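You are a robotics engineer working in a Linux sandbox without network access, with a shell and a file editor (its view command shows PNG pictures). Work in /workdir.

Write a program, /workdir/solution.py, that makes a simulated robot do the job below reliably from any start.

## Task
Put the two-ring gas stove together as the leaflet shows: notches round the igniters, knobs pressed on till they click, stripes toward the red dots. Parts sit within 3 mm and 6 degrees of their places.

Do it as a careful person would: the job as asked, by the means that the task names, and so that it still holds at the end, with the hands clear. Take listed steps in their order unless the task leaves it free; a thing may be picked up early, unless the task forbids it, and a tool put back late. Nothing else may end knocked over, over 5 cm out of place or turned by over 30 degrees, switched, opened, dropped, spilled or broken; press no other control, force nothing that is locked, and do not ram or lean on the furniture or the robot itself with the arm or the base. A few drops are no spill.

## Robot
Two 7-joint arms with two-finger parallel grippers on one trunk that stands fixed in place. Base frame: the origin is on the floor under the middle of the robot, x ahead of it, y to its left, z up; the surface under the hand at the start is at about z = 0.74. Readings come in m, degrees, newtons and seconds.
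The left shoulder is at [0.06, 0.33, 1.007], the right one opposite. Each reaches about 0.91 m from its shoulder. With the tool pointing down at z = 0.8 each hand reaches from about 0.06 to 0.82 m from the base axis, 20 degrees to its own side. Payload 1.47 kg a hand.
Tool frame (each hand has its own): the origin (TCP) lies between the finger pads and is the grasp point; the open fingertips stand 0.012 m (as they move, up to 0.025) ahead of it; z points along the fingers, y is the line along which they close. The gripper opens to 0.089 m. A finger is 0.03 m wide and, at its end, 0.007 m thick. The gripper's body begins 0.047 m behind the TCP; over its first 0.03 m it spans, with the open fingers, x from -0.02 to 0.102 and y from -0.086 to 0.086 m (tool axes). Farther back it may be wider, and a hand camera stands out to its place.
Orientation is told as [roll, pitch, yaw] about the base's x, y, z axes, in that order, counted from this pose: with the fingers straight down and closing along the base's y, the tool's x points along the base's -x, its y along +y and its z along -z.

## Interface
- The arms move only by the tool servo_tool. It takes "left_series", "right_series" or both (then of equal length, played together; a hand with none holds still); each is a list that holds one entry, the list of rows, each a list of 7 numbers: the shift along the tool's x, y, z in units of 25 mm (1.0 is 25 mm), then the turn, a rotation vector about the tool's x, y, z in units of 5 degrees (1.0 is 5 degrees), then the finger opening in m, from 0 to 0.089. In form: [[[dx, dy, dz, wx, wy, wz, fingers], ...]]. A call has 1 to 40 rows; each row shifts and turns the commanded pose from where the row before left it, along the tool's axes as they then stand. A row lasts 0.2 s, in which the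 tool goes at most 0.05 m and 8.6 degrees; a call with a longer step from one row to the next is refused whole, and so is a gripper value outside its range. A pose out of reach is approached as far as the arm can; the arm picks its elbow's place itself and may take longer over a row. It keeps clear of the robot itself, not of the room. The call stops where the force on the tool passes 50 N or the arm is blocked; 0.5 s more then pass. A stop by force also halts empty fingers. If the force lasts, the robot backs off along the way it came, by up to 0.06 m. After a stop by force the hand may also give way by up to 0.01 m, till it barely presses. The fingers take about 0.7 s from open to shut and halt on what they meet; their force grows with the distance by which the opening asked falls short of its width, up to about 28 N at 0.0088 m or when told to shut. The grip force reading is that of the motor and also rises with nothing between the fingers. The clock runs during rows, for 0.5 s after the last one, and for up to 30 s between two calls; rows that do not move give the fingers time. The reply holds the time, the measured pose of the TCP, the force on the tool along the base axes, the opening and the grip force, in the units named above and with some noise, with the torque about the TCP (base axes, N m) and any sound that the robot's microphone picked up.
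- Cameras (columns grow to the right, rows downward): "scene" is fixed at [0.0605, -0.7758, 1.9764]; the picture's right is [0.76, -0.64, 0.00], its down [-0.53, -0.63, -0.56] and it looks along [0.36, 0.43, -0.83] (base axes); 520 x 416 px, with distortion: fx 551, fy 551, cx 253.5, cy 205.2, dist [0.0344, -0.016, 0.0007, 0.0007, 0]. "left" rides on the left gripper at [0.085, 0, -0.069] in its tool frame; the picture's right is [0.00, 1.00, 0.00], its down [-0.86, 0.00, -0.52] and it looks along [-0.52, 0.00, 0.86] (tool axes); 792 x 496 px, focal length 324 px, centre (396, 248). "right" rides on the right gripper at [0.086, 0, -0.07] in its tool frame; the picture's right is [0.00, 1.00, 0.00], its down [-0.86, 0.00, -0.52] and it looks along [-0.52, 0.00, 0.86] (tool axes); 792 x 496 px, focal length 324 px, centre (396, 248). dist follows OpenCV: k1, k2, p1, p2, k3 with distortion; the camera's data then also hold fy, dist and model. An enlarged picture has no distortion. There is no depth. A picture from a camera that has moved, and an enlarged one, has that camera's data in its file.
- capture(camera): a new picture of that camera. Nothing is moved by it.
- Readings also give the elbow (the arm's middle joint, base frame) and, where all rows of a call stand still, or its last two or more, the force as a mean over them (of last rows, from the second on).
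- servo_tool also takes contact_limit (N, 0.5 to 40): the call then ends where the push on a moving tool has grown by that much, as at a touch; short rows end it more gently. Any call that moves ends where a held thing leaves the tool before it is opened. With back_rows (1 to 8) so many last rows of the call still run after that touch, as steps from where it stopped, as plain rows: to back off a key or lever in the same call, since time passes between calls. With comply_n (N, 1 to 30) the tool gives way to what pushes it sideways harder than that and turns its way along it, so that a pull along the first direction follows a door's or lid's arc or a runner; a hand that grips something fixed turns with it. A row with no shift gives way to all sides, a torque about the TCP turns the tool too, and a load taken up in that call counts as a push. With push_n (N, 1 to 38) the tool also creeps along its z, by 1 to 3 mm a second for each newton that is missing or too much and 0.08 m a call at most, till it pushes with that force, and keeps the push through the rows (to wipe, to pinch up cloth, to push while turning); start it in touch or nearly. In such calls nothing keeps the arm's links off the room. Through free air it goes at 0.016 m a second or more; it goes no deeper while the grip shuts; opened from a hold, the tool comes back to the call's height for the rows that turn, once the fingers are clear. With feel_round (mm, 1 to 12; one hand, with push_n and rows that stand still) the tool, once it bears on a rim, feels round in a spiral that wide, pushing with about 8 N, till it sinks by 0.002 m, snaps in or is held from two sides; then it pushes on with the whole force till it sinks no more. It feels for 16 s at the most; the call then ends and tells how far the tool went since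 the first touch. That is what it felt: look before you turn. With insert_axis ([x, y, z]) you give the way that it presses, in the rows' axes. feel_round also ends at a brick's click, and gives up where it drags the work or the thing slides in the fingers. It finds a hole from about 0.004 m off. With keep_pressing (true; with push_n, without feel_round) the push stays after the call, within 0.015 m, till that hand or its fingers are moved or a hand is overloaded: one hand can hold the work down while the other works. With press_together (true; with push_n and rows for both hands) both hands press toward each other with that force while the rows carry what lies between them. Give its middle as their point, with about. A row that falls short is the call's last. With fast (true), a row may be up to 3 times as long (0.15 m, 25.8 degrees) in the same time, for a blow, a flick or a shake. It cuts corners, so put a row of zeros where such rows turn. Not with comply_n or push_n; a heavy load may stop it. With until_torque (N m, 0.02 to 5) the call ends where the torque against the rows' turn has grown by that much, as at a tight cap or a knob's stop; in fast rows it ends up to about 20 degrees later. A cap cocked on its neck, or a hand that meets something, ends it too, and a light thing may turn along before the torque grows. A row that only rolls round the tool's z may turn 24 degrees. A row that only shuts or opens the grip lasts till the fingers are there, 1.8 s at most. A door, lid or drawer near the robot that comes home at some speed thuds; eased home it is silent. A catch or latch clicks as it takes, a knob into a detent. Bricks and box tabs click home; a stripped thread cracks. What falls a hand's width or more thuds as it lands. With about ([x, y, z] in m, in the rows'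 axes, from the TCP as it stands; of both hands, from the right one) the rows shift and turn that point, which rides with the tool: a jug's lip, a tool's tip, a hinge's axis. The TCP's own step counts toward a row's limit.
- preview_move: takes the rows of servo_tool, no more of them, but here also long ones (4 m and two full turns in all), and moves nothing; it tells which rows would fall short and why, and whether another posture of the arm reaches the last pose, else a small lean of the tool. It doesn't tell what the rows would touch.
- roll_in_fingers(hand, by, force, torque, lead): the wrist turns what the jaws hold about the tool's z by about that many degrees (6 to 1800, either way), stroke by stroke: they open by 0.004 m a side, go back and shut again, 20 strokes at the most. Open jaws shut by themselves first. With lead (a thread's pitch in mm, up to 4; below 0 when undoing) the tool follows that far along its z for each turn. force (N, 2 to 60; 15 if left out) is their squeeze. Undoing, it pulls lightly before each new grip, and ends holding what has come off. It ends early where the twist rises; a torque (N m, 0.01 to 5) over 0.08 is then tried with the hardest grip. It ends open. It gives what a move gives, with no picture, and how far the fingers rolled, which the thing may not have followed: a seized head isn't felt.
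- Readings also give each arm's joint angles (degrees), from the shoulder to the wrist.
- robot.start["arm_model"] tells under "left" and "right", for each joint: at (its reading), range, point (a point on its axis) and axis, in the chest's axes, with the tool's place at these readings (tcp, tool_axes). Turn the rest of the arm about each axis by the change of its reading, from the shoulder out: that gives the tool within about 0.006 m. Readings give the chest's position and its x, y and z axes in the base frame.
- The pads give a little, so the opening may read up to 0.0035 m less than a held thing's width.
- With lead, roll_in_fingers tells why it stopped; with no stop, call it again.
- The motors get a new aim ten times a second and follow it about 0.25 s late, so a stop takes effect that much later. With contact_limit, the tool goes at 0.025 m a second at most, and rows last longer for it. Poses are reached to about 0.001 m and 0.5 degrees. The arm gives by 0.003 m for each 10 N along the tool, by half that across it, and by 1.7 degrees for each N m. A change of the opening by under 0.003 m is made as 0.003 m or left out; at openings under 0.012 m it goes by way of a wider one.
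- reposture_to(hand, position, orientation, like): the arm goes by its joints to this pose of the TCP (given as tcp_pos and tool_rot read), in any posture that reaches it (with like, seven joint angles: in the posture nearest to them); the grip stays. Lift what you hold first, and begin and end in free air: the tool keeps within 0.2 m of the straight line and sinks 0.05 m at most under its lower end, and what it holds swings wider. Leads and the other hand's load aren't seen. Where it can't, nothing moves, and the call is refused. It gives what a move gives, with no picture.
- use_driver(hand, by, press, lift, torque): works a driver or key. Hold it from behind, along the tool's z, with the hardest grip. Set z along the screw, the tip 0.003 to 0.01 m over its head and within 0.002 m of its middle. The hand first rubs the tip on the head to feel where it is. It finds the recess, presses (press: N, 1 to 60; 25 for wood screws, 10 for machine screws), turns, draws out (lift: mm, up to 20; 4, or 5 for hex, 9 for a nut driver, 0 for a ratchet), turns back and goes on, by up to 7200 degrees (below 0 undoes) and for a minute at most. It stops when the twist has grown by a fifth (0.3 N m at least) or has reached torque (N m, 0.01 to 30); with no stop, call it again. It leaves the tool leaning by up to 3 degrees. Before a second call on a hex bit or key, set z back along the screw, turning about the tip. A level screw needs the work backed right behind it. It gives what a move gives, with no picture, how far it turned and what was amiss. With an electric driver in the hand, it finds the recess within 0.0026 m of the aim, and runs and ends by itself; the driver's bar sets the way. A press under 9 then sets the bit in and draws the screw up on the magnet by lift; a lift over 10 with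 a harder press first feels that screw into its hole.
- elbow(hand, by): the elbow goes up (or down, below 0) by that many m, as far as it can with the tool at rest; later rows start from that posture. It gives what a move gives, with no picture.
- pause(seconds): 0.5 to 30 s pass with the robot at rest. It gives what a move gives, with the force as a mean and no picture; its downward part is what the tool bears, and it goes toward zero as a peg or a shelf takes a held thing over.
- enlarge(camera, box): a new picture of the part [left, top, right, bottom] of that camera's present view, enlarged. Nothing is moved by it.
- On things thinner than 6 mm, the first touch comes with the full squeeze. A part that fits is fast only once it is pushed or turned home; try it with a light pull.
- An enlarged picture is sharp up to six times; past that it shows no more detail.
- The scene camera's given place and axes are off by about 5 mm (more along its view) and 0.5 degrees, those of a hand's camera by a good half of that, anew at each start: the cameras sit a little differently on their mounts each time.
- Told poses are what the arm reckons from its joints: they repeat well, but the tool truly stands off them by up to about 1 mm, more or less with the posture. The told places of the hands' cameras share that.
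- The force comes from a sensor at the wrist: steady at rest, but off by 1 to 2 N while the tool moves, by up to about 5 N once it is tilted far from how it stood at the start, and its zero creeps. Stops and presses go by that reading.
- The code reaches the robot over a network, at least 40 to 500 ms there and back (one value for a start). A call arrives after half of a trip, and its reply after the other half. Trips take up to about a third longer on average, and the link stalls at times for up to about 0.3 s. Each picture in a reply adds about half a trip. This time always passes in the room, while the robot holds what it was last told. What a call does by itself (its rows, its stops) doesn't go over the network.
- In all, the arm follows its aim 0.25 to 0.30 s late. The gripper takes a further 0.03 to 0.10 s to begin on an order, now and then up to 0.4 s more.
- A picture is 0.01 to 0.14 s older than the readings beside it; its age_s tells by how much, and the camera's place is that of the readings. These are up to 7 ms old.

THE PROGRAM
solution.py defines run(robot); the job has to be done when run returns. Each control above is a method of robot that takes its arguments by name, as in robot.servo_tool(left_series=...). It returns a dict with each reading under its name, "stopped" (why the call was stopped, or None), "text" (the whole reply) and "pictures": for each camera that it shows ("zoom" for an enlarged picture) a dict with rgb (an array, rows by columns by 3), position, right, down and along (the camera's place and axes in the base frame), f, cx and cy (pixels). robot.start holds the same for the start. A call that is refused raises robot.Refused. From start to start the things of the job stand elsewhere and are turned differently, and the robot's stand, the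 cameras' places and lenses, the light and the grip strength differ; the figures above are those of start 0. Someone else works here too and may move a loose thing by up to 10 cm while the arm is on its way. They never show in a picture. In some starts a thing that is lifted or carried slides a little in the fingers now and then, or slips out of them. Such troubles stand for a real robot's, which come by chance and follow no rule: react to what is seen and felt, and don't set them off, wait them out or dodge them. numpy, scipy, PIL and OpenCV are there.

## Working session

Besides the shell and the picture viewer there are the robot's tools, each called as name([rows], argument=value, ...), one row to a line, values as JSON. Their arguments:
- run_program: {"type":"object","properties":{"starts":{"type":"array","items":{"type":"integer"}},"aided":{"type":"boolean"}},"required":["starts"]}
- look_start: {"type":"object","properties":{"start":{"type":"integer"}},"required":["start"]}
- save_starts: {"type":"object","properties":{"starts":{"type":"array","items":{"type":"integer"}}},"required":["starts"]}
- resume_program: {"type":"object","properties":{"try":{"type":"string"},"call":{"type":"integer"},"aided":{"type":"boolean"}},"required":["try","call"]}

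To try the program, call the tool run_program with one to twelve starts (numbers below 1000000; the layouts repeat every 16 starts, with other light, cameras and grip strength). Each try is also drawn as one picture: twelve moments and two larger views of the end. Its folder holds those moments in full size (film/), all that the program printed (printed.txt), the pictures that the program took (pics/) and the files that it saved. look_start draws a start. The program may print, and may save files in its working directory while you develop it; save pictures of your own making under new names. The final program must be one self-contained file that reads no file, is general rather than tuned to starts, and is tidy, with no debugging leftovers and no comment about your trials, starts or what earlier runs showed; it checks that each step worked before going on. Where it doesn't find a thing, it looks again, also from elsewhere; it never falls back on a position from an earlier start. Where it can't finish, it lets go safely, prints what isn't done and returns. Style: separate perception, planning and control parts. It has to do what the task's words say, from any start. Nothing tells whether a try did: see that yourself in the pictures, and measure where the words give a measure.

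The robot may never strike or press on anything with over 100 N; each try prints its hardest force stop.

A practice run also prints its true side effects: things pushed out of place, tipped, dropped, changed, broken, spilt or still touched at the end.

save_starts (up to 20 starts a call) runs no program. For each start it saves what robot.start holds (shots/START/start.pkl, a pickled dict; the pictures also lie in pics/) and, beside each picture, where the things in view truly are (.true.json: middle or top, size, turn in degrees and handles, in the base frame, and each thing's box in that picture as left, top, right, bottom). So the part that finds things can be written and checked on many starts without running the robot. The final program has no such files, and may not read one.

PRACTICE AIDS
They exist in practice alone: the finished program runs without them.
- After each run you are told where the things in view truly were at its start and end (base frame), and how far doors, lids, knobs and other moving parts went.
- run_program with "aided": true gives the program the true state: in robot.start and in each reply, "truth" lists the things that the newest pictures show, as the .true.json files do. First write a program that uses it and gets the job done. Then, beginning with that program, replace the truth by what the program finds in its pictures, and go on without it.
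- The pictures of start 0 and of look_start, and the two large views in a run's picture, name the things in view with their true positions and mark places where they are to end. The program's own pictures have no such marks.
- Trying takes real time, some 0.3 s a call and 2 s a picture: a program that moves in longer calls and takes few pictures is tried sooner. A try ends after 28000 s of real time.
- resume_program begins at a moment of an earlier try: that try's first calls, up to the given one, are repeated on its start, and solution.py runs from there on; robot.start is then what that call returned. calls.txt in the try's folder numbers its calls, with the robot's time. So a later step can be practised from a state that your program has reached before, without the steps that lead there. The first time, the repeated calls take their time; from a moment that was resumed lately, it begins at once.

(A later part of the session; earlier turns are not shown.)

```bash
cd /workdir && cat src/d_planning.py
```

```text
# ======================================================================================
# Planning
# ======================================================================================

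class ArmBuild:
    """An arm's kinematics. Its plain posture has the third joint at zero, that is, the elbow up."""

    FREE_JOINTS = [0, 1, 3, 4, 5, 6]

    def __init__(self, start, side):
        model = start["arm_model"][side]
        chest = frame(start["chest position"], np.array(start["chest axes"]).T)
        self.points, self.axes = carried(chest, model["point"]), np.array(model["axis"]) @ chest[:3, :3].T
        self.axes /= np.linalg.norm(self.axes, axis=1, keepdims=True)
        self.tool = chest @ frame(model["tcp"], Rotation.from_matrix(np.array(model["tool_axes"]).T).as_matrix())
        self.readings, self.ranges = np.array(model["at"]), np.array(model["range"])
        self.outward = 1 if side == "left" else -1
        self.shoulder = self.points[1]
        self.stretch = math.dist(self.points[3], self.shoulder) + math.dist(self.points[5], self.points[3]) - 8 * MM
        wrist = carried(inverse(self.tool), self.points[5])
        self.hand_length, self.wrist_offset = -wrist[2], math.hypot(*wrist[:2])

    def _to_wrist(self, pose):
        return pose[:3, 3] - self.hand_length * pose[:3, 2] - self.shoulder

    def reserve(self, pose):
        """How much farther the arm could stretch at this tool pose."""
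        wrist = self._to_wrist(pose)
        along = wrist @ pose[:3, 2]
        across = math.sqrt(max(wrist @ wrist - along ** 2, 0)) - self.wrist_offset
        return self.stretch - math.hypot(along, across)

    def spin(self, pose):
        """The tool's yaw against the arm's direction: 180 with the camera on the far side, where the
        last joint is mid-range; 0 and 360 lie beyond that joint's ends."""
        return (yaw_of(pose @ FINGERS_DOWN) - bearing(self._to_wrist(pose))) % 360

    def bearing_of(self, point):
        return bearing(np.asarray(point) - self.shoulder)

    def forward(self, joints):
        """The tool's pose, and each joint's point and axis, at these joint angles."""
        turns = Rotation.from_rotvec(self.axes * (joints - self.readings)[:, None], degrees=True).as_matrix()
        motion, points, axes = np.eye(4), [], []
        for point, axis, rotation in zip(self.points, self.axes, turns):
            points.append(carried(motion, point))
            axes.append(motion[:3, :3] @ axis)
            motion = motion @ frame(point - rotation @ point, rotation)
        return motion @ self.tool, np.array(points), np.array(axes)

    def joints_for(self, pose):
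        """The joint angles of the plain posture for a tool pose; None where it has none."""
        if self.reserve(pose) < 5 * MM:
            return None
        first = bearing(self._to_wrist(pose)) * np.sign(self.axes[0, 2])
        last = (180 - self.spin(pose)) * np.sign(self.axes[6] @ self.tool[:3, 2])
        joints = np.array([first, 10, 0, 100, 0, 60, last], float)
        for _ in range(30):
            tool, points, axes = self.forward(joints)
            miss = np.r_[pose[:3, 3] - tool[:3, 3], Rotation.from_matrix(pose[:3, :3] @ tool[:3, :3].T).as_rotvec()]
            if np.abs(miss).max() < 1e-4:
                joints[6] = wrapped(joints[6])
                room = np.minimum(joints - self.ranges[:, 0], self.ranges[:, 1] - joints)
                return joints if room.min() > 8 and joints[5] > 12 and abs(joints[4]) < 80 else None
            jacobian = np.c_[np.cross(axes, tool[:3, 3] - points), axes][self.FREE_JOINTS].T
            step = np.degrees(np.linalg.solve(jacobian.T @ jacobian + 1e-6 * np.eye(6), jacobian.T @ miss))
            joints[self.FREE_JOINTS] += step * min(1, 25 / np.abs(step).max())
        return None


def between(start, goal, step, step_turn):
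    """Poses on the straight way to the goal."""
    way, rotation = goal[:3, 3] - start[:3, 3], rotation_between(start, goal)
    count = max(1, math.ceil(max(np.linalg.norm(way) / step, np.linalg.norm(rotation) / step_turn)))
    return [frame(start[:3, 3] + way * t, start[:3, :3] @ Rotation.from_rotvec(rotation * t, degrees=True).as_matrix())
            for t in np.arange(1, count + 1) / count]


def gap(body, obstacles, enough=0.03):
    """The least distance from a body to the obstacles, up to what is enough."""
    probes, middle, least = carried(body.pose, body.shape.probes), carried(body.pose, body.shape.middle), enough
    for other in obstacles:
        if other.distance(middle) < body.shape.radius + least:
            least = min(least, other.distance(probes).min())
            if len(other.shape.points):
                least = min(least, body.distance(carried(other.pose, other.shape.points)).min())
    return least


def room(tool, width, obstacles, load=None):
    """The gap round the hand at a tool pose, and round the load (a body in the tool's frame) that it holds."""
    moving = [Body(hand_shape(round(width, 3)), tool)] + ([Body(load.shape, tool @ load.pose)] if load else [])
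    return min(gap(body, obstacles) for body in moving)


# ---- ways through the air

TRAVEL_HEIGHT, TRAVEL_ROOM, ELBOW_RADIUS = 0.96, 0.015, 0.15


def home_pose(build):
    return tool_pose((0.33, 0.36 * build.outward, 1.06), 180, 15)


def aloft(build, pose):
    """A pose at travel height over this one, drawn in as far as the arm needs."""
    inward = (build.shoulder - pose[:3, 3]) * (1, 1, 0) / math.dist(build.shoulder[:2], pose[:2, 3])
    options = (moved(raised(pose, max(0, TRAVEL_HEIGHT - pose[2, 3])), inward * by) for by in (0, 0.03, 0.06, 0.1))
    return next((option for option in options if build.joints_for(option) is not None), pose)


def route(build, joints, start, goal, width, obstacles, load):
    """The poses through which an arm that moves by its joints gets to the goal without touching anything."""
    if build.joints_for(goal) is None:
        raise Setback("a pose is out of reach")
    walls = [body for body in obstacles if body.shape is WALL]

    def is_clear(first, last):
        if last is None:
            return False
        steps = [build.forward(angles) for angles in np.linspace(first, last, 6 + int(np.abs(last - first).max() / 6))]
        rooms = [room(tool, width, obstacles, load) for tool, _, _ in steps]
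        elbows = [wall.distance(points[3]) - ELBOW_RADIUS for _, points, _ in steps for wall in walls]
        return (min(rooms) > min(TRAVEL_ROOM, rooms[0] - 2 * MM, rooms[-1] - 2 * MM)
                and min(elbows, default=0) >= min([0, *elbows[:len(walls)]]))

    up, over = aloft(build, start), aloft(build, goal)
    inner = tool_pose((0.45, (start[1, 3] + goal[1, 3]) / 2, 1.03), 180, 10)
    for poses in ([goal], [over, goal], [up, goal], [up, over, goal], [up, inner, over, goal]):
        postures = [np.array(joints)] + [build.joints_for(pose) for pose in poses]
        if all(is_clear(first, last) for first, last in zip(postures, postures[1:])):
            return poses
    raise Setback("there is no clear way for the arm")


# ---- where to look from

def looking_at(point, mount, yaw, pitch, distance, above=12.0):
    """Tool pose whose camera sees the point that many degrees above its axis, clear of the fingers."""
    camera = tool_pose((0, 0, 0), yaw, pitch) @ mount @ turn("x", above)
    return tool_pose(point - carried(camera, (0, 0, distance)), yaw, pitch)


def survey_poses(build, mount, round_number):
    """High poses from which a camera sees its half of the table; each round, from slightly other places."""
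    shift = (0.04 * (round_number % 2), -0.05 * (round_number % 3), 0)
    aims = [(0.45, 0.4, 29), (0.78, 0.4, 38), (0.76, 0.12, 38), (0.47, 0.12, 27)]
    poses = [looking_at(np.add((x, y, ROUGH_TABLE_HEIGHT), shift) * (1, build.outward, 1), mount, 180, pitch, 0.43)
             for x, y, pitch in aims]
    return [pose for pose in poses if build.joints_for(pose) is not None]


def calibration_poses(build, lens, stove, obstacles, count=6):
    """Tool poses, turned as differently as the arm allows, from which both red dots are seen."""
    def is_good(pose):
        view = View(lens.picture, pose @ lens.pose, [Body(Shape(boxes=finger_boxes(OPEN)), pose)])
        return (build.joints_for(pose) is not None and view.sees(carried(stove, DOTS), 0.012).all()
                and room(pose, OPEN, obstacles) > 0.025)

    options = list(filter(is_good, (looking_at(stove[:3, 3], lens.pose, build.bearing_of(stove[:3, 3]) + spin, pitch, 0.24)
                                    for spin in range(100, 261, 20) for pitch in range(-12, 37, 8))))
    chosen = options[:1]
    while 0 < len(chosen) < count:
        chosen.append(max(options, key=lambda pose: min(np.linalg.norm(rotation_between(pose, c)) for c in chosen)))
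    return sorted(chosen, key=build.spin)


def look_pose(build, mount, point, width, obstacles, variant=0):
    """A pose for a close look down on a point; each variant turns the camera another way."""
    spins = np.roll([180, 140, 220, 100, 260], -variant)
    for distance, spin, pitch in itertools.product((0.25, 0.31), spins, (20, 10, 30, 0, 40)):
        pose = looking_at(point, mount, build.bearing_of(point) + spin, pitch, distance)
        if build.joints_for(pose) is not None and room(pose, width, obstacles) > 0.02:
            return pose
    return None


# ---- grips

@dataclass(frozen=True, eq=False)
class Grip:
    """The tool's pose in a part's frame, the width of what the jaws close on, and their opening before."""
    tool: np.ndarray
    width: float
    opening: float
    cost: float


def grips_at(spots, width, opening, heights, pitches, slide=0.0, cost=0.0):
    """Grips at spots (x, y, the tool's yaw), with the fingers' lowest corner at each height; all in mm.
    A pitched finger takes a round wall up to slide off its middle, toward its low corner."""
    grips = []
    for (x, y, yaw), height, pitch in itertools.product(spots, heights, pitches):
        off_middle = min(slide, 0.45 * abs(pitch))
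        touch = np.array([x, y, height + (15 - off_middle) * math.sin(math.radians(abs(pitch)))]) * MM
        tool = tool_pose(touch, yaw, pitch) @ frame((np.sign(pitch) * off_middle * MM, 0, -finger_tip(width * MM)))
        grips.append(Grip(tool, width * MM, opening * MM, cost + abs(pitch) / 12 + abs(height - heights[0]) / 2))
    return grips


@lru_cache
def grips_for(kind):
    """A dish is taken by its rim, a support by a prong, a knob by its bar, and all else round the outside."""
    def round_about(radius, step, yaws):
        return [(radius * math.cos(math.radians(angle)), radius * math.sin(math.radians(angle)), angle + yaw)
                for angle in range(0, 360, step) for yaw in yaws]

    def up_to(limit):
        return range(-limit, limit + 1, 8)

    if kind is DISH:
        return grips_at(round_about(55.9, 15, (90, -90)), 4.2, 20, [4.5], up_to(16))
    if kind is SUPPORT:
        return grips_at(round_about(48, 90, (0, 180)), 4, 24, [31], up_to(32))
    width, all_round = 2 * kind.shape.tubes[0, 1] / MM, round_about(0, 10, (0,))
    if kind is KNOB:
        return (grips_at(round_about(0, 180, (0,)), 11, 24, [14.5, 17], up_to(24))
                + grips_at(all_round, width, width + 12, [4, 6], up_to(24), 10, cost=5))
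    heights = [1.8, 3] if kind in LIDS.values() else [2.8, 5]
    return (grips_at(all_round, width, width + 14, heights, up_to(40), 12)
            + grips_at(all_round, width, width + 7, heights[:1], up_to(16), 12, cost=2))


# ---- picking and placing

STAND_OFF, RELEASE = 0.07, 0.012


def backed_off(tool, by=STAND_OFF):
    return tool @ frame((0, 0, -by))


def strain(build, tool):
    """How awkward a tool pose is for the arm; infinite out of reach."""
    reserve = build.reserve(tool)
    if reserve < 10 * MM:
        return math.inf
    return tilt_of(tool @ FINGERS_DOWN) / 20 + ((build.spin(tool) - 180) / 110) ** 2 + max(0, 0.035 - reserve) / 0.012


def crowding(build, tool, widths, obstacles):
    """What it costs to have things close to the hand as it works at a pose; infinite if it can't."""
    if any(build.joints_for(pose) is None for pose in (tool, backed_off(tool), raised(tool, STAND_OFF))):
        return math.inf
    least, least_above = (min(room(pose, width, obstacles) for width in widths) for pose in (tool, raised(tool, 4 * MM)))
    return max(0, 5.5 - least_above / MM) + 3 * max(0, 1.5 - least / MM) if least > 0 else math.inf


def cheapest(options, further_cost):
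    """The option (cost, thing) with about the least sum of its cost and its further cost, as (sum, thing).
    The longer the search lasts, the less it asks for."""
    best = (math.inf, None)
    for count, (cost, thing) in enumerate(sorted(options, key=lambda option: option[0])):
        if cost + 0.02 * count >= best[0]:
            break
        best = min(best, (cost + further_cost(thing), thing), key=lambda option: option[0])
    return best


def alike(kind, pose):
    """The poses in which a part looks the same as in this one."""
    return [pose @ turn("z", yaw) for yaw in range(0, 360, kind.period or 15)]


def hover_pose(build, tool, width, load, obstacles):
    """A pose above and beside the placing pose from which the camera sees past the load, with a clear
    way across; None if there is none."""
    camera_side = tool[:3, 0] * (1, 1, 0) / np.linalg.norm(tool[:2, 0])
    aside = -camera_side * (load.shape.tubes[:, 1].max() + 0.02)
    for height in (0.025, 0.035, 0.045, 0.06, 0.075):
        way = [moved(raised(tool, height), aside * share) for share in (1, 0.66, 0.33, 0)]
        if build.joints_for(way[0]) is not None and min(room(pose, width, obstacles, load) for pose in way) > 7 * MM:
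            return way[0]
    return None


def plan_placing(build, load, width, places, obstacles):
    """The best of the places for a load (a body in the tool's frame), as (cost, place)."""
    def further_cost(place):
        tool = place @ inverse(load.pose)
        cost = crowding(build, tool, (width, width + RELEASE), obstacles)
        return cost if cost < math.inf and hover_pose(build, tool, width, load, obstacles) is not None else math.inf

    return cheapest([(strain(build, place @ inverse(load.pose)), place) for place in places], further_cost)


def plan_grip(build, part, places, obstacles, shunned):
    """The best grip with which an arm can take a part and bring it to one of the places, as (cost, grip).
    Tool poses like the shunned ones cost more."""
    def first_cost(grip):
        tool = part.pose @ grip.tool
        repeats = sum(is_near(tool, pose, 0.025, 25) for pose in shunned)
        return grip.cost + strain(build, tool) + least_placing[grip] + repeats ** 2

    def further_cost(grip):
        cost = crowding(build, part.pose @ grip.tool, (grip.width, grip.opening), obstacles)
        if cost < math.inf:
            load = Body(part.kind.shape, inverse(grip.tool))
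            cost += plan_placing(build, load, grip.width, places, obstacles)[0] - least_placing[grip]
        return cost

    grips = [grip for grip in grips_for(part.kind) if strain(build, part.pose @ grip.tool) < math.inf]
    least_placing = {grip: min(strain(build, place @ grip.tool) for place in places) for grip in grips}
    return cheapest([(first_cost(grip), grip) for grip in grips], further_cost)


def free_places(scene, part):
    """The part turned every way on a level spot with room for it, near the middle of what both arms reach."""
    radius = part.kind.shape.tubes[:, 1].max()
    spots = scene.spots()[::4, ::4].reshape(-1, 3)
    rim = circle(radius + 0.01, 8)
    flat = (scene.ground(spots[:, None] + rim) == spots[:, 2:]).all(1) & (spots[:, 0] > scene.table_map.front + radius)
    standing = [body for body in scene.bodies(part) if len(body.shape.tubes) or body.shape in (LEAFLET, WALL)]
    space = np.min([body.distance(spots + (0, 0, 5 * MM)) for body in standing], 0) - radius
    merit = np.minimum(space, 0.04) - 0.1 * np.linalg.norm(spots[:, :2] - (0.55, 0), axis=1)
    return [level(spots[np.where(flat, merit, -np.inf).argmax()], yaw) for yaw in range(0, 360, 30)]
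```

```bash
cd /workdir && cat src/e_control.py src/f_job.py
```

```text
# ======================================================================================
# Control
# ======================================================================================

class Arm:
    """One arm with its gripper and camera. Its load is the part that it holds, as a body in the tool's frame."""

    ROW_SHIFT, ROW_TURN, ROW_TIME, ROWS_A_CALL = 0.025, 5.0, 0.2, 40
    TOUCH = 4.5

    def __init__(self, robot, side):
        self.robot, self.side = robot, side
        self.build = ArmBuild(robot.start, side)
        self.opening, self.load, self.held_width, self.heard_click = OPEN, None, 0.0, False
        self._read(robot.start)
        picture = robot.start["pictures"][side]
        axes = Rotation.from_matrix(np.column_stack([picture[name] for name in ("right", "down", "along")]))
        self.lens = View(picture, inverse(self.pose) @ frame(picture["position"], axes.as_matrix()))

    def _read(self, reply):
        side = self.side
        self.pose = frame(reply[f"{side}_tcp_pos"]) @ turn("xyz", reply[f"{side}_tool_rot"]) @ FINGERS_DOWN
        self.width, self.joints = reply[f"{side}_grip_width"], reply[f"{side}_joint angles"]
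        self.stopped, self.at_rest = reply["stopped"], False
        self.heard_click |= any(sound in reply["text"] for sound in ("snap", "click"))

    def _call(self, control, **arguments):
        try:
            return getattr(self.robot, control)(**arguments)
        except self.robot.Refused as refusal:
            raise Setback(f"the robot refused: {refusal}") from refusal

    @property
    def mount(self):
        return self.lens.pose

    @property
    def holds(self):
        return self.load is not None and self.width > self.held_width / 2

    @property
    def held(self):
        """The load, in the base frame."""
        return Body(self.load.shape, self.pose @ self.load.pose)

    # ---- pictures

    def _come_to_rest(self):
        """The arm creeps on for a moment after a move, and a picture comes without readings of its own."""
        if not self.at_rest:
            self._read(self._call("pause", seconds=0.5))
            self.at_rest = True
            self._check_load()

    def _view(self, picture):
        return View(picture, self.pose @ self.mount, [Body(Shape(boxes=finger_boxes(self.width)), self.pose)])

    def capture(self):
        self._come_to_rest()
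        return self._view(self._call("capture", camera=self.side)["pictures"][self.side])

    def enlarge(self, body, margin=0.009):
        """A picture that the body fills, with a margin round it."""
        self._come_to_rest()
        pixels, depth = self.lens.project(carried(inverse(self.pose) @ body.pose, body.shape.points))
        size, low, high = self.lens.size, pixels.min(0), pixels.max(0)
        half = size / 2 * np.clip(((high - low + 2 * margin * self.lens.f / depth.min()) / size).max(), 1 / 6, 1)
        middle = np.clip((low + high) / 2, half, size - half)
        box = [int(round(value)) for value in (*(middle - half), *(middle + half))]
        return self._view(self._call("enlarge", camera=self.side, box=box)["pictures"]["zoom"])

    # ---- moves

    def _rows(self, goals, speed):
        """Rows for the straight ways from the measured pose through the goals."""
        rows, here = [], self.pose
        for goal in goals:
            for pose in between(here, goal, speed * self.ROW_TIME, 5.0):
                shift, rotation = (inverse(here) @ pose)[:3, 3], rotation_between(here, pose)
                rows.append([*(shift / self.ROW_SHIFT).tolist(), *(rotation / self.ROW_TURN).tolist(), self.opening])
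                here = pose
        return rows

    def _still(self, count):
        return [[0, 0, 0, 0, 0, 0, self.opening]] * count

    def _play(self, rows, **options):
        for first in range(0, len(rows), self.ROWS_A_CALL):
            series = {f"{self.side}_series": [rows[first:first + self.ROWS_A_CALL]]}
            self._read(self._call("servo_tool", **series, **options))
            if self.stopped:
                break
        self._check_load()

    def _check_load(self):
        if self.load is not None and not self.holds:
            raise Setback("it slipped out of the fingers")

    def _check_arrival(self, goal):
        if self.stopped or math.dist(self.pose[:3, 3], goal[:3, 3]) > 6 * MM:
            raise Setback(f"the {self.side} hand didn't get where it was sent ({self.stopped or 'out of reach'})")

    def move(self, *goals, speed=0.1):
        """Go a short way through free air, in straight lines."""
        self._play(self._rows(goals, speed) + self._still(1))
        self._check_arrival(goals[-1])

    def reposture(self, pose):
        """Go through free air by the joints, into the plain posture."""
        orientation = Rotation.from_matrix((pose @ FINGERS_DOWN)[:3, :3]).as_euler("xyz", degrees=True)
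        self._read(self._call("reposture_to", hand=self.side, position=pose[:3, 3].tolist(),
                              orientation=orientation.tolist(), like=self.build.joints_for(pose).tolist()))
        self._check_load()
        self._check_arrival(pose)

    def feel_to(self, *goals, speed=0.025, force=TOUCH):
        """Go through the goals till something pushes back with that force. Returns whether something did."""
        self._play(self._rows(goals, speed), contact_limit=force)
        return bool(self.stopped)

    def trim(self, goal):
        """Take out the sideways miss that friction in the joints has left."""
        for _ in range(3):
            if apart(self.pose, goal) < 0.35 * MM or self.feel_to(goal):
                break

    def push_down(self, by, force=TOUCH, speed=0.008):
        return self.feel_to(raised(self.pose, -by), speed=speed, force=force)

    def height_over(self, place):
        return self.held.pose[2, 3] - place[2, 3]

    def lower(self, place, height, sink):
        """Bring the load over its place at that height of the tool, and lower it till it bears; over the
        last stretch, by which it sinks into the place, slowly."""
        tool = place @ inverse(self.load.pose)
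        self.move(raised(self.pose, height - self.pose[2, 3]), raised(tool, height - tool[2, 3]), speed=0.08)
        if not self.feel_to(raised(tool, sink + 2 * MM)):
            self.trim(raised(tool, sink + 2 * MM))
            self.push_down(self.height_over(place) + 4 * MM)

    def press_home(self):
        """Press the load down till it clicks, or else till it withstands a light pull."""
        for force in (24, 34):
            self.push_down(0.02, force, speed=0.005)
            if self.heard_click or self.feel_to(raised(self.pose, 5 * MM), speed=0.003):
                return
        raise Setback("it doesn't click home")

    def feel_round(self):
        """Press the load lightly down and search in a small spiral till it sinks."""
        self._play(self._still(5), push_n=8, feel_round=3, insert_axis=(-self.pose[2, :3]).tolist())

    def set_opening(self, opening):
        self.opening, self.load = float(min(opening, OPEN)), None
        self._play(self._still(2))

    def grasp(self, load, width):
        """Close the fingers on something of that width."""
        self.set_opening(0)
        if abs(self.width - width) > 1.5 * MM + 0.04 * width:
            raise Setback(f"the fingers closed to {self.width / MM:.1f} mm instead of {width / MM:.1f}")
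        self.load, self.held_width, self.heard_click = load, self.width, False

    def let_go(self):
        """Open the fingers a little and draw them back."""
        self.set_opening(max(self.opening, self.width + RELEASE))
        self.move(backed_off(self.pose, 0.015), backed_off(self.pose), speed=0.08)


# ======================================================================================
# The job
# ======================================================================================

class Job:
    TRIES = 10
    GOOD_MATCH = 0.75

    def __init__(self, robot):
        self.arms = [Arm(robot, side) for side in ("left", "right")]
        self.scene, self.surveys = Scene(), 0
        self.working = self.in_hand = None

    # ---- getting about

    def obstacles(self, arm, *without):
        parked = [Body(hand_shape(OPEN), home_pose(other.build)) for other in self.arms if other is not arm]
        return self.scene.bodies(*without) + parked

    def travel(self, arm, goal, *without):
        """Bring one hand to a pose in free air, while the other waits at home."""
        if self.working not in (None, arm):
            self.park()
        self.working = arm
        for pose in route(arm.build, arm.joints, arm.pose, goal, arm.width, self.obstacles(arm, *without), arm.load):
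            arm.reposture(pose)

    def park(self):
        if self.working:
            self.travel(self.working, home_pose(self.working.build))
            self.working = None

    def arms_by_nearness(self, pose):
        return sorted(self.arms, key=lambda arm: math.dist(arm.build.shoulder[:2], pose[:2, 3]))

    # ---- looking

    def view_from(self, arm, pose):
        self.travel(arm, pose)
        return arm.capture()

    def view_table(self):
        """Views of the whole table, by arm; each time from other places."""
        self.surveys += 1
        return {arm: [self.view_from(arm, pose) for pose in survey_poses(arm.build, arm.mount, self.surveys - 1)]
                for arm in self.arms}

    def look_round(self):
        """Find the stove, calibrate both hand cameras on its red dots, and find everything else."""
        views = self.view_table()
        stove = find_stove(sum(views.values(), []))
        if stove is None:
            raise Setback("the stove isn't to be seen")
        self.scene.map_table(stove, sum(views.values(), []))
        stoves, true_views = [], []
        for arm in reversed(self.arms):
            poses = calibration_poses(arm.build, arm.lens, stove, self.obstacles(arm))
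            mount, pose, miss = calibrated([self.view_from(arm, pose) for pose in poses] + views[arm], arm.mount, stove)
            if miss > 1.5 * MM:
                raise Setback(f"the {arm.side} camera's views of the red dots don't agree")
            true_views += [view.placed(view.pose @ inverse(arm.mount) @ mount) for view in views[arm]]
            arm.lens = arm.lens.placed(mount)
            stoves.append(pose)
        if not is_near(*stoves, 6 * MM, 2):
            raise Setback("the two cameras see the stove in different places")
        self.scene.map_table(halfway(*stoves), true_views)
        self.scene.find_loose_parts(true_views)

    def survey(self):
        """Look the whole table over anew."""
        views = sum(self.view_table().values(), [])
        known, seen = self.scene.stove, find_stove(views)
        shifted = seen is not None and np.abs(carried(seen, DOTS) - carried(known, DOTS))[:, :2].max() > 3 * MM
        self.scene.map_table(level((*seen[:2, 3], known[2, 3]), yaw_of(seen)) if shifted else known, views)
        self.scene.find_loose_parts(views)

    def look_down_on(self, pose, variant=0):
        for arm in self.arms_by_nearness(pose):
            tool = look_pose(arm.build, arm.mount, pose[:3, 3], arm.width, self.obstacles(arm), variant)
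            if tool is not None:
                self.travel(arm, tool)
                return arm
        raise Setback("no hand can get over it")

    def examine(self, part):
        """Measure a loose part from above, wherever it is now. Returns the view."""
        if part.lost or part.tries % 4 == 0:
            self.survey()
        for _ in range(2):
            if part.pose is None:
                raise Setback("it isn't to be seen")
            before = part.pose
            arm = self.look_down_on(part.pose, part.tries - 1)
            if part in self.scene.refresh(arm.capture()):
                break
            if apart(before, part.pose) < 0.03:
                view = arm.enlarge(part.body)
                if self.remeasure(part, [view], Doubt(3 * MM, 3 * MM, 10, 180)):
                    return view
                break
        part.lost = True
        raise Setback("it isn't where it was")

    def remeasure(self, part, views, doubt):
        """Update a part's pose from close views, if the newest of them shows it well."""
        others = self.scene.near(part.body, part)
        pose = measured(part.kind, part.pose, views, doubt, others)[0]
        if measured(part.kind, pose, views[-1:], Doubt(MM, MM, 1, 1), others)[1] < self.GOOD_MATCH:
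            return False
        part.pose = self.scene.settled(pose)
        return True

    # ---- picking

    def choose_grip(self, part, shunned):
        """An arm and a grip for bringing the part to its place or, failing that, to a handier spot."""
        for is_final in (True, False):
            places = alike(part.kind, self.scene.place(part)) if is_final else free_places(self.scene, part)
            for arm in self.arms_by_nearness(part.pose):
                cost, grip = plan_grip(arm.build, part, places, self.obstacles(arm, part), shunned)
                if cost < math.inf:
                    return arm, grip, is_final
        raise Setback("no hand can get a grip on it")

    def approach(self, part, view):
        """Bring a hand over the part and measure that again from there. Returns what choose_grip does."""
        views, shunned = [view], list(part.grips_tried)
        for _ in range(3):
            arm, grip, is_final = self.choose_grip(part, shunned)
            planned = part.pose @ grip.tool
            part.grips_tried = shunned + [planned]
            self.travel(arm, backed_off(planned))
            arm.set_opening(grip.opening)
            views.append(arm.enlarge(part.body))
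            if not self.remeasure(part, views, Doubt(2 * MM, 3 * MM, 8, 180)):
                raise Setback("it has been moved")
            tool, widths = part.pose @ grip.tool, (grip.width, grip.opening)
            if is_near(tool, planned, 0.01, 8) and crowding(arm.build, tool, widths, self.obstacles(arm, part)) < math.inf:
                return arm, grip, is_final
        raise Setback("the views of it don't agree")

    def pick(self, arm, part, grip):
        tool = part.pose @ grip.tool
        if not arm.feel_to(backed_off(tool, 0.045), backed_off(tool, 0.012)):
            arm.feel_to(tool, speed=0.015)
        if math.dist(arm.pose[:3, 3], tool[:3, 3]) > 2.5 * MM:
            raise Setback("the fingers met something on the way down")
        too_deep = (inverse(tool) @ arm.pose)[2, 3]
        arm.grasp(Body(part.kind.shape, inverse(grip.tool @ frame((0, 0, too_deep)))), grip.width)
        self.in_hand = part
        arm.move(raised(arm.pose, 0.01), raised(arm.pose, STAND_OFF), speed=0.07)

    # ---- placing

    def measure_load(self, arm, part):
        """See how the part sits in the fingers."""
        view = arm.enlarge(arm.held)
        for doubt in (Doubt(1.5 * MM, 2 * MM, 3, 3), Doubt(4 * MM, 5 * MM, 12, 10), Doubt(7 * MM, 8 * MM, 25, 180)):
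            pose, match = measured(part.kind, arm.held.pose, [view], doubt)
            if match > self.GOOD_MATCH:
                arm.load = Body(part.kind.shape, inverse(arm.pose) @ pose)
                return
        raise Setback("it doesn't show in the fingers as it should")

    def hover(self, arm, part):
        """Hold the part beside its place, and see how it sits in the fingers.
        Returns the place, turned as suits the arm, and a height of the tool at which the way there is clear."""
        places, obstacles = alike(part.kind, self.scene.place(part)), self.obstacles(arm, part)
        for attempt in range(4):
            cost, place = plan_placing(arm.build, arm.load, arm.width, places, obstacles)
            if cost == math.inf:
                break
            pose = hover_pose(arm.build, place @ inverse(arm.load.pose), arm.width, arm.load, obstacles)
            if attempt and is_near(pose, arm.pose, 0.03, 20):
                return place, max(pose[2, 3], arm.pose[2, 3])
            self.travel(arm, pose, part)
            self.measure_load(arm, part)
        raise Setback("it can't be put down as it sits in the fingers")

    def seat(self, arm, part):
        """Bring the held part down into its place. Returns that place as the arm's camera saw it."""
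        allowed = 6 * MM if part.kind is KNOB else 1.8 * MM
        for attempt in range(3):
            place, height = self.hover(arm, part)
            place = self.scene.sighted_place(part, place, arm.enlarge, arm.held)
            arm.lower(place, height, part.kind.sink)
            if allowed < arm.height_over(place) < part.kind.sink:
                arm.push_down(arm.height_over(place) + 4 * MM, force=8)
            if allowed < arm.height_over(place) and attempt:
                arm.feel_round()
            if arm.height_over(place) <= allowed:
                return place
            print(f"The {part} stopped {arm.height_over(place) / MM:.1f} mm above its place.")
            arm.move(raised(arm.pose, height - arm.pose[2, 3]), speed=0.05)
        raise Setback("it won't go down into its place")

    def release(self, arm):
        part, self.in_hand = self.in_hand, None
        part.pose = arm.held.pose
        arm.let_go()

    def set_aside(self, arm, part):
        """Put the held part down where there is room, or else where it came from."""
        places = free_places(self.scene, part)
        place = plan_placing(arm.build, arm.load, arm.width, places, self.obstacles(arm, part))[1]
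        place = part.pose if place is None else place
        self.travel(arm, raised(place @ inverse(arm.load.pose), STAND_OFF), part)
        arm.lower(place, arm.pose[2, 3], 0.01)
        self.release(arm)

    def free_hand(self):
        """Put down what the working hand still holds, and get that hand away from things."""
        arm, part = self.working, self.in_hand
        if part and arm.holds:
            try:
                arm.move(raised(arm.pose, max(0, self.scene.stove[2, 3] + 0.1 - arm.pose[2, 3])), speed=0.05)
                self.set_aside(arm, part)
            except Setback as setback:
                print(f"The {part} couldn't be set aside: {setback}.")
        if self.in_hand and arm.holds:
            arm.push_down(arm.pose[2, 3] - self.scene.table_map.height, speed=0.015)
            self.release(arm)
        elif self.in_hand:
            self.release(arm)
            part.pose = level((*part.pose[:2, 3], self.scene.ground(part.pose[:3, 3])))
        elif arm and room(arm.pose, arm.width, self.scene.bodies()) < TRAVEL_ROOM:
            arm.let_go()

    # ---- the steps

    def fit(self, part):
        """One try at putting a part in its place."""
        self.free_hand()
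        arm, grip, is_final = self.approach(part, self.examine(part))
        self.pick(arm, part, grip)
        if not is_final:
            self.set_aside(arm, part)
            return
        place = self.seat(arm, part)
        if part.kind is KNOB:
            arm.press_home()
        self.release(arm)
        if not self.scene.confirms(arm.enlarge(part.body), part, place, 2.5 * MM):
            raise Setback("it doesn't sit right")
        part.done = True
        print(f"The {part} is in place.")

    def inspect(self):
        """Check that the parts on top, which rest on the others, are still where they were put."""
        for part in sorted(self.scene.parts, key=lambda part: part.burner):
            if part.kind in (LIDS[part.burner], SUPPORT, KNOB):
                views = (self.look_down_on(part.pose, variant).enlarge(part.body) for variant in range(2))
                part.done = any(self.scene.confirms(view, part, part.pose, 3 * MM) for view in views)

    def get_ready(self):
        for arm in reversed(self.arms):
            arm.reposture(home_pose(arm.build))
        for _ in range(4):
            try:
                return self.look_round()
            except Setback as setback:
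                print(f"Trouble in looking round: {setback}.")
        raise Setback("the stove couldn't be located")

    def assemble(self):
        self.get_ready()
        while self.scene.to_do():
            part = self.scene.to_do()[0]
            if part.tries == self.TRIES:
                raise Setback(f"the {part} couldn't be put in place")
            part.tries += 1
            try:
                self.fit(part)
            except Setback as setback:
                print(f"Trouble with the {part}: {setback}.")
            if not self.scene.to_do():
                self.inspect()


def run(robot):
    job = Job(robot)
    for step in (job.assemble, job.free_hand, job.park):
        try:
            step()
        except Setback as setback:
            print(f"Stopped: {setback}.")
    left = ", ".join(map(str, job.scene.to_do()))
    print(f"Not done: {left}." if left else "The stove is together.")
```

```bash
cd /workdir && cat dev/tail_log.py dev/show.sh dev/summ.sh dev/logs.py dev/sub.py dev/build.sh
```

```text
# ---------------- dev logging (not part of the final program)
import pickle, re, time, traceback
np.set_printoptions(precision=2, suppress=True, linewidth=200)
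LOG = {"views": [], "events": []}
STATE = {"t": 0.0, "truth": [], "ctx": [], "n": 0}
_print = print
def print(*a):
    _print(f"[{STATE['t']:6.1f} #{STATE['n']}]", *a, flush=True)
_call0 = Arm._call
def _call(self, control, **arguments):
    STATE["n"] += 1
    r = _call0(self, control, **arguments)
    STATE["t"] = r.get("time", STATE["t"])
    if r.get("truth"):
        STATE["truth"] = r["truth"]
    text = r["text"]
    notes = [l for l in text.splitlines() if re.search("leant|hardest|heard|stopped|short|slid|left the", l)]
    if notes or r["stopped"]:
        print("   ~", self.side, control, {k: v for k, v in arguments.items() if not k.endswith("series")} if control == "servo_tool" else "",
              "|", str(r["stopped"]).split(";")[0].replace("the force on the tool changed by as much as was asked", "touch").replace("stopped in ", ""), "|", " / ".join(n[:160] for n in notes if not n.startswith("stopped")), "F", r.get(f"{self.side}_ft_force"))
    return r
Arm._call = _call
_view0 = Arm._view
def _view(self, picture):
    v = _view0(self, picture)
    p = dict(picture); p["rgb"] = cv2.imencode(".png", picture["rgb"])[1]
    LOG["views"].append(dict(n=STATE["n"], ctx=list(STATE["ctx"]), side=self.side, picture=p, tool=self.pose.copy(), pose=v.pose.copy(), mount=self.mount.copy(), width=self.width,
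                             load=None if self.load is None else self.load.pose.copy(), truth=STATE["truth"]))
    return v
Arm._view = _view
_Y0 = {SUPPORT: 45, KNOB: 90, HEADS["large"]: -90, HEADS["small"]: -90}
def _truth_err(kind, pose):
    name = {"pan support": "round pan support", "knob": "stove knob"}.get(kind.name, kind.name)
    ts = [t for t in STATE["truth"] if t["name"] == name]
    if not ts or pose is None:
        return ""
    c = carried(pose, [0, 0, {DISH: 6.35, SUPPORT: 23, KNOB: 13}.get(kind, 8.5 if "head" in name else 5.5 if "ring" in name else 4.5) * MM])
    t = min(ts, key=lambda t: math.dist(t["centre"], c))
    return "err" + str(np.r_[(c - t["centre"]) * 1e3, tilt_of(pose) - t.get("tilt", 0), wrapped(yaw_of(pose) - t["yaw"] - _Y0[kind], kind.period) if kind.period else 0])
def _ps(pose):
    return "None" if pose is None else f"({pose[0,3]:.4f} {pose[1,3]:.4f} {pose[2,3]:.4f} yaw {yaw_of(pose):.1f} tilt {tilt_of(pose):.1f})"
_measured0 = measured
def measured(kind, pose, views, doubt, others=()):
    p, q = _measured0(kind, pose, views, doubt, others)
    if STATE["ctx"] and STATE["ctx"][-1] in ("remeasure", "measure_load", "confirms"):
        d = inverse(pose) @ p
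        print(f"     {STATE['ctx'][-1]}: q {q:.2f} {_ps(p)} moved {d[:3,3]*1e3} {rotation_between(pose, p)} {_truth_err(kind, p)}")
    LOG["events"].append(dict(n=STATE["n"], ctx=list(STATE["ctx"]), kind=kind.name, start=pose, pose=p, q=q)) if STATE["ctx"] and STATE["ctx"][-1] in ("remeasure", "measure_load", "confirms") else None
    return p, q
_fitted0 = fitted
def fitted(body, views, doubt, others=(), which=None, **kw):
    p, q = _fitted0(body, views, doubt, others, which, **kw)
    if STATE["ctx"] and STATE["ctx"][-1] == "sighted_place":
        print(f"     guide: match {q:.2f} {_ps(p)} moved {(p - body.pose)[:3,3]*1e3}")
        LOG["events"].append(dict(n=STATE["n"], ctx=list(STATE["ctx"]), kind="guide", start=body.pose, pose=p, q=q))
    return p, q
def _wrap(cls, name, after=None, static=False):
    f0 = getattr(cls, name)
    def f(*a, **k):
        STATE["ctx"].append(name)
        try:
            r = f0(*a, **k)
        finally:
            STATE["ctx"].pop()
        if after:
            after(r, *a)
        return r
    setattr(cls, name, staticmethod(f) if static else f)
def _after_find(r, scene, views):
    print("stove", _ps(scene.stove), "table front", round(scene.table_map.front, 3), scene.table_map.sides, "walls", [round(w.pose[1, 3], 3) for w in scene.walls])
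    print("furnishings", [_ps(b.pose) for b in scene.furnishings])
    for p in scene.parts:
        if not p.done:
            print("   ", p, _ps(p.pose))
_wrap(Scene, "sighted_place")
_wrap(Scene, "find_loose_parts", _after_find)
_wrap(Scene, "refresh", lambda r, *a: r and print("   refresh: gone", [str(p) for p in r]))
_wrap(Job, "choose_grip", lambda r, job, part, sh: print(f"   grip: {r[0].side} final {r[2]} cost {r[1].cost:.1f} tilt {tilt_of(part.pose @ r[1].tool @ FINGERS_DOWN):.0f} spin {r[0].build.spin(part.pose @ r[1].tool):.0f} open {r[1].opening:.3f}"))
_wrap(Arm, "lower", lambda r, arm, place, *a: print(f"   lower: left over {arm.height_over(place)*1e3:.1f} mm"))
_wrap(Scene, "confirms", lambda r, *a: r or print("   NOT confirmed"))
_wrap(Arm, "grasp", lambda r, arm, *a: print(f"   grasp: width {arm.width:.4f}"))
for _n in ("remeasure", "measure_load", "examine", "approach", "pick", "hover", "seat", "set_aside", "survey", "look_round", "free_hand", "inspect"):
    _wrap(Job, _n)
_try0 = Job.fit
def _try(self, part):
    print(f"== {part} (try {part.tries})")
    STATE["ctx"] = [str(part)]
    sc = self.scene
    LOG.setdefault("scenes", []).append(dict(n=STATE["n"], stove=sc.stove, height=sc.table_map.height, front=sc.table_map.front, sides=sc.table_map.sides, walls=[w.pose for w in sc.walls],
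        furnishings=[(b.shape is BOARD, b.pose) for b in sc.furnishings], parts=[(p.pose, p.done) for p in sc.parts]))
    return _try0(self, part)
Job.fit = _try
_cal0 = calibrated
def calibrated(views, mount, stove):
    r = _cal0(views, mount, stove)
    print("calibrated: miss", round(r[2] * 1e3, 2), "mount shift", (inverse(mount) @ r[0])[:3, 3] * 1e3, rotation_between(mount, r[0]), _ps(r[1]))
    return r
_run0 = run
def run(robot):
    try:
        _run0(robot)
    except Exception:
        print(traceback.format_exc())
    print("cpu", time.process_time())
    pickle.dump(LOG, open("log.pkl", "wb"))
#!/bin/bash
# usage: show.sh run_dir [pattern]
sed -e 's/stopped: stopped in row \([0-9]*\) ([a-z]* hand): the force on the tool changed by as much as was asked; the commanded pose now lies on the row.s line, as far along as the tool got/touch r\1/' $1/printed.txt | cut -c1-${W:-170} | grep -E "${2:-.}"
#!/bin/bash
for d in "$@"; do echo "--- $d"; W=200 /workdir/dev/show.sh $d "Trouble|stopped [0-9-]|leant|hardest|gone|Stopped|Not done|together|None\)|None$|final False|heard: [^s]|Traceback|Error|NOT|couldn't|limit': 8|feel_round" | grep -v "\] *~.*| None |  F"; /workdir/dev/show.sh $d "lower" | awk '{printf "%s ", $(NF-1)}'; echo; done
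import sys,pickle,glob; sys.path.insert(0,'/workdir/dev')
from data import *
def runlog(d):
    return pickle.load(open(glob.glob(f'/workdir/runs/{d}*/log.pkl')[0],'rb'))
def lview(e):
    p=dict(e['picture']); p['rgb']=cv2.imdecode(p['rgb'],cv2.IMREAD_UNCHANGED)
    return View(p,e['pose'],[Body(Shape(boxes=finger_boxes(e['width'])),e['tool'])])
ALLK={k.name:k for k in KINDS.values()}
def sheet(L,ns,path,cols=3,w=520,overlay=True):
    ims=[]
    for e in L['views']:
        if e['n'] in ns:
            v=lview(e); evs=[x for x in L['events'] if x['n']==e['n'] and x['kind']!='guide']
            im=draw(v,[Body(ALLK[x['kind']].shape,x['pose']) for x in evs[-1:]] if overlay else [])
            im=cv2.resize(im,(w,int(w*im.shape[0]/im.shape[1])),interpolation=cv2.INTER_AREA)
            ims.append(text(im,f"#{e['n']} {' '.join(e['ctx'][-1:])}"))
    h=max(i.shape[0] for i in ims); ims=[np.pad(i,((0,h-i.shape[0]),(0,0),(0,0))) for i in ims]
    while len(ims)%cols: ims.append(np.zeros_like(ims[0]))
    out=np.vstack([np.hstack(ims[i:i+cols]) for i in range(0,len(ims),cols)])
    cv2.imwrite(path,out[...,::-1])
if __name__=='__main__':
    a,b=int(sys.argv[2]),int(sys.argv[3])
    sheet(runlog(sys.argv[1]),range(a,b+1),'/workdir/v.png',overlay=len(sys.argv)<5)
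def lscene(L,n):
    s=[x for x in L['scenes'] if x['n']<n][-1]; sc=Scene(); sc.stove=s['stove']
    class TM: pass
    sc.table_map=TM(); sc.table_map.height,sc.table_map.front,sc.table_map.sides=s['height'],s['front'],s['sides']
    sc.table=Body(TABLE,level((s['front'],0,s['height']))); sc.walls=[Body(WALL,p) for p in s['walls']]
    sc.furnishings=[Body(BOARD if b else LEAFLET,p) for b,p in s['furnishings']]
    for p,(pose,done) in zip(sc.parts,s['parts']): p.pose,p.done=pose,done
    return sc
def sub(p, *pairs):
    p='/workdir/'+p; s=open(p).read()
    for a,b in pairs:
        assert s.count(a)==1,(p,a,s.count(a))
        s=s.replace(a,b)
    open(p,'w').write(s)
#!/bin/bash
cd /workdir; cat src/[a-f]_*.py > dev/lib.py; cat dev/lib.py $1 > solution.py; python3 -m py_compile solution.py && echo built
```

```bash
cd /workdir && dev/summ.sh runs/018_*; ls runs/018_start46 runs/018_start46/film
```

```text
--- runs/018_start40
[ 699.0 #354]    ~ left servo_tool {'contact_limit': 8} | row 9 (left hand): touch |  F [0.5, 0.4, 1.0]
[ 748.1 #380]    ~ right servo_tool {'contact_limit': 8} | row 5 (right hand): touch |  F [-0.7, -0.5, -0.7]
[ 748.1 #380] The knob of the small burner stopped 10.2 mm above its place.
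[ 811.4 #416] The stove is together.
-1.0 -1.3 -0.1 6.5 -0.0 -0.6 0.2 -0.2 0.3 0.4 10.3 9.8 1.3 
--- runs/018_start41
[ 166.4 #103] Trouble with the drip dish of the small burner: it slipped out of the fingers.
[ 188.8 #118] Trouble with the drip dish of the small burner: it slipped out of the fingers.
[ 195.5 #123]    refresh: gone ['drip dish of the small burner']
[ 195.5 #123] Trouble with the drip dish of the small burner: it isn't where it was.
[ 369.5 #229]    refresh: gone ['knob of the large burner']
[ 700.7 #455] The stove is together.
-0.7 -0.9 -0.5 -1.0 -0.1 -0.5 0.3 -0.5 0.3 0.4 1.3 2.1 
--- runs/018_start42
[ 273.8 #154] Trouble with the small burner head: the fingers closed to 0.0 mm instead of 46.8.
[ 688.0 #399]    ~ right servo_tool {'contact_limit': 8} | row 4 (right hand): touch |  F [-0.6, -0.6, -0.5]
[ 688.0 #399] The knob of the small burner stopped 10.3 mm above its place.
[ 738.7 #435] The stove is together.
-1.4 -1.1 -0.6 -0.6 -0.4 -0.1 0.9 0.1 0.4 0.6 1.6 10.6 1.5 
--- runs/018_start43
[ 334.5 #219]    refresh: gone ['knob of the large burner']
[ 583.9 #391] The stove is together.
-0.8 -1.1 -0.6 -0.8 -0.1 -0.1 0.5 0.5 0.0 0.2 1.9 1.6 
--- runs/018_start44
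[ 314.4 #207] Trouble with the small flame ring: the fingers closed to 0.0 mm instead of 36.0.
[ 559.4 #363] The knob of the large burner stopped 12.1 mm above its place.
[ 641.8 #422] The stove is together.
-0.9 -0.9 -0.5 -0.0 -0.2 -0.4 0.5 -0.5 0.6 0.7 12.1 2.3 1.5 
--- runs/018_start45
[ 396.3 #238] Trouble with the large burner lid: it slipped out of the fingers.
[ 549.7 #330] Trouble with the pan support of the small burner: it slipped out of the fingers.
[ 670.7 #408]    ~ right servo_tool {'contact_limit': 8} | row 5 (right hand): touch |  F [0.2, 0.1, 1.1]
[ 670.7 #408] The knob of the small burner stopped 10.4 mm above its place.
[ 721.9 #445] The stove is together.
-0.8 -0.7 -1.4 -0.4 -0.4 0.7 0.5 0.6 0.5 0.4 1.0 10.5 1.8 
--- runs/018_start46
[ 165.5 #103] Trouble with the drip dish of the small burner: it slipped out of the fingers.
[ 544.1 #354]    ~ left servo_tool {'contact_limit': 8} | row 4 (left hand): touch |  F [-0.2, -0.7, 0.1]
[ 544.1 #354] The knob of the large burner stopped 10.2 mm above its place.
[ 590.8 #387] The knob of the small burner stopped 15.3 mm above its place.
[ 596.3 #393] Trouble with the knob of the small burner: it slipped out of the fingers.
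[ 605.5 #398]    refresh: gone ['knob of the small burner']
[ 605.5 #398] Trouble with the knob of the small burner: it isn't where it was.
[ 636.1 #424]     knob of the small burner None
[ 636.1 #424] Trouble with the knob of the small burner: it isn't to be seen.
[ 709.4 #455] Trouble with the knob of the small burner: no hand can get a grip on it.
[ 719.0 #459] Trouble with the knob of the small burner: no hand can get a grip on it.
[ 727.4 #463] Trouble with the knob of the small burner: no hand can get a grip on it.
[ 735.0 #467] Trouble with the knob of the small burner: no hand can get a grip on it.
[ 793.3 #497] Trouble with the knob of the small burner: no hand can get a grip on it.
[ 799.3 #500]    refresh: gone ['knob of the small burner']
[ 799.3 #500] Trouble with the knob of the small burner: it isn't where it was.
[ 830.7 #525] Trouble with the knob of the small burner: no hand can get over it.
[ 830.7 #525] Stopped: the knob of the small burner couldn't be put in place.
[ 849.4 #526] Not done: knob of the small burner.
-1.1 -0.5 -0.8 -0.7 -0.5 -0.5 0.6 0.3 -0.2 0.5 10.2 1.4 15.3 
--- runs/018_start47
[ 640.6 #376]    ~ right servo_tool {'contact_limit': 8} | row 5 (right hand): touch |  F [-0.6, 0.1, 0.1]
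[ 640.6 #376] The knob of the small burner stopped 10.0 mm above its place.
[ 656.5 #388]    ~ right servo_tool {'contact_limit': 8} | row 5 (right hand): touch |  F [-0.1, -0.3, -0.2]
[ 664.1 #389]    ~ right servo_tool {'push_n': 8, 'feel_round': 3, 'insert_axis': [-0.0034906514152237326, 0.001745317732760636, 0.9999923845803574]} | row 5 (right hand): it sank and bears again, or 
[ 702.1 #414] The stove is together.
-1.4 -1.0 -0.2 -0.5 -0.1 -0.4 0.1 -0.6 0.3 1.1 1.5 9.9 9.6 
runs/018_start46:
calls.txt
film
film.png
log.pkl
pics
printed.txt
solution.py

runs/018_start46/film:
00_0s.png
01_24s.png
02_66s.png
03_120s.png
04_152s.png
05_194s.png
06_269s.png
07_336s.png
08_436s.png
09_538s.png
10_744s.png
11_849s.png
```

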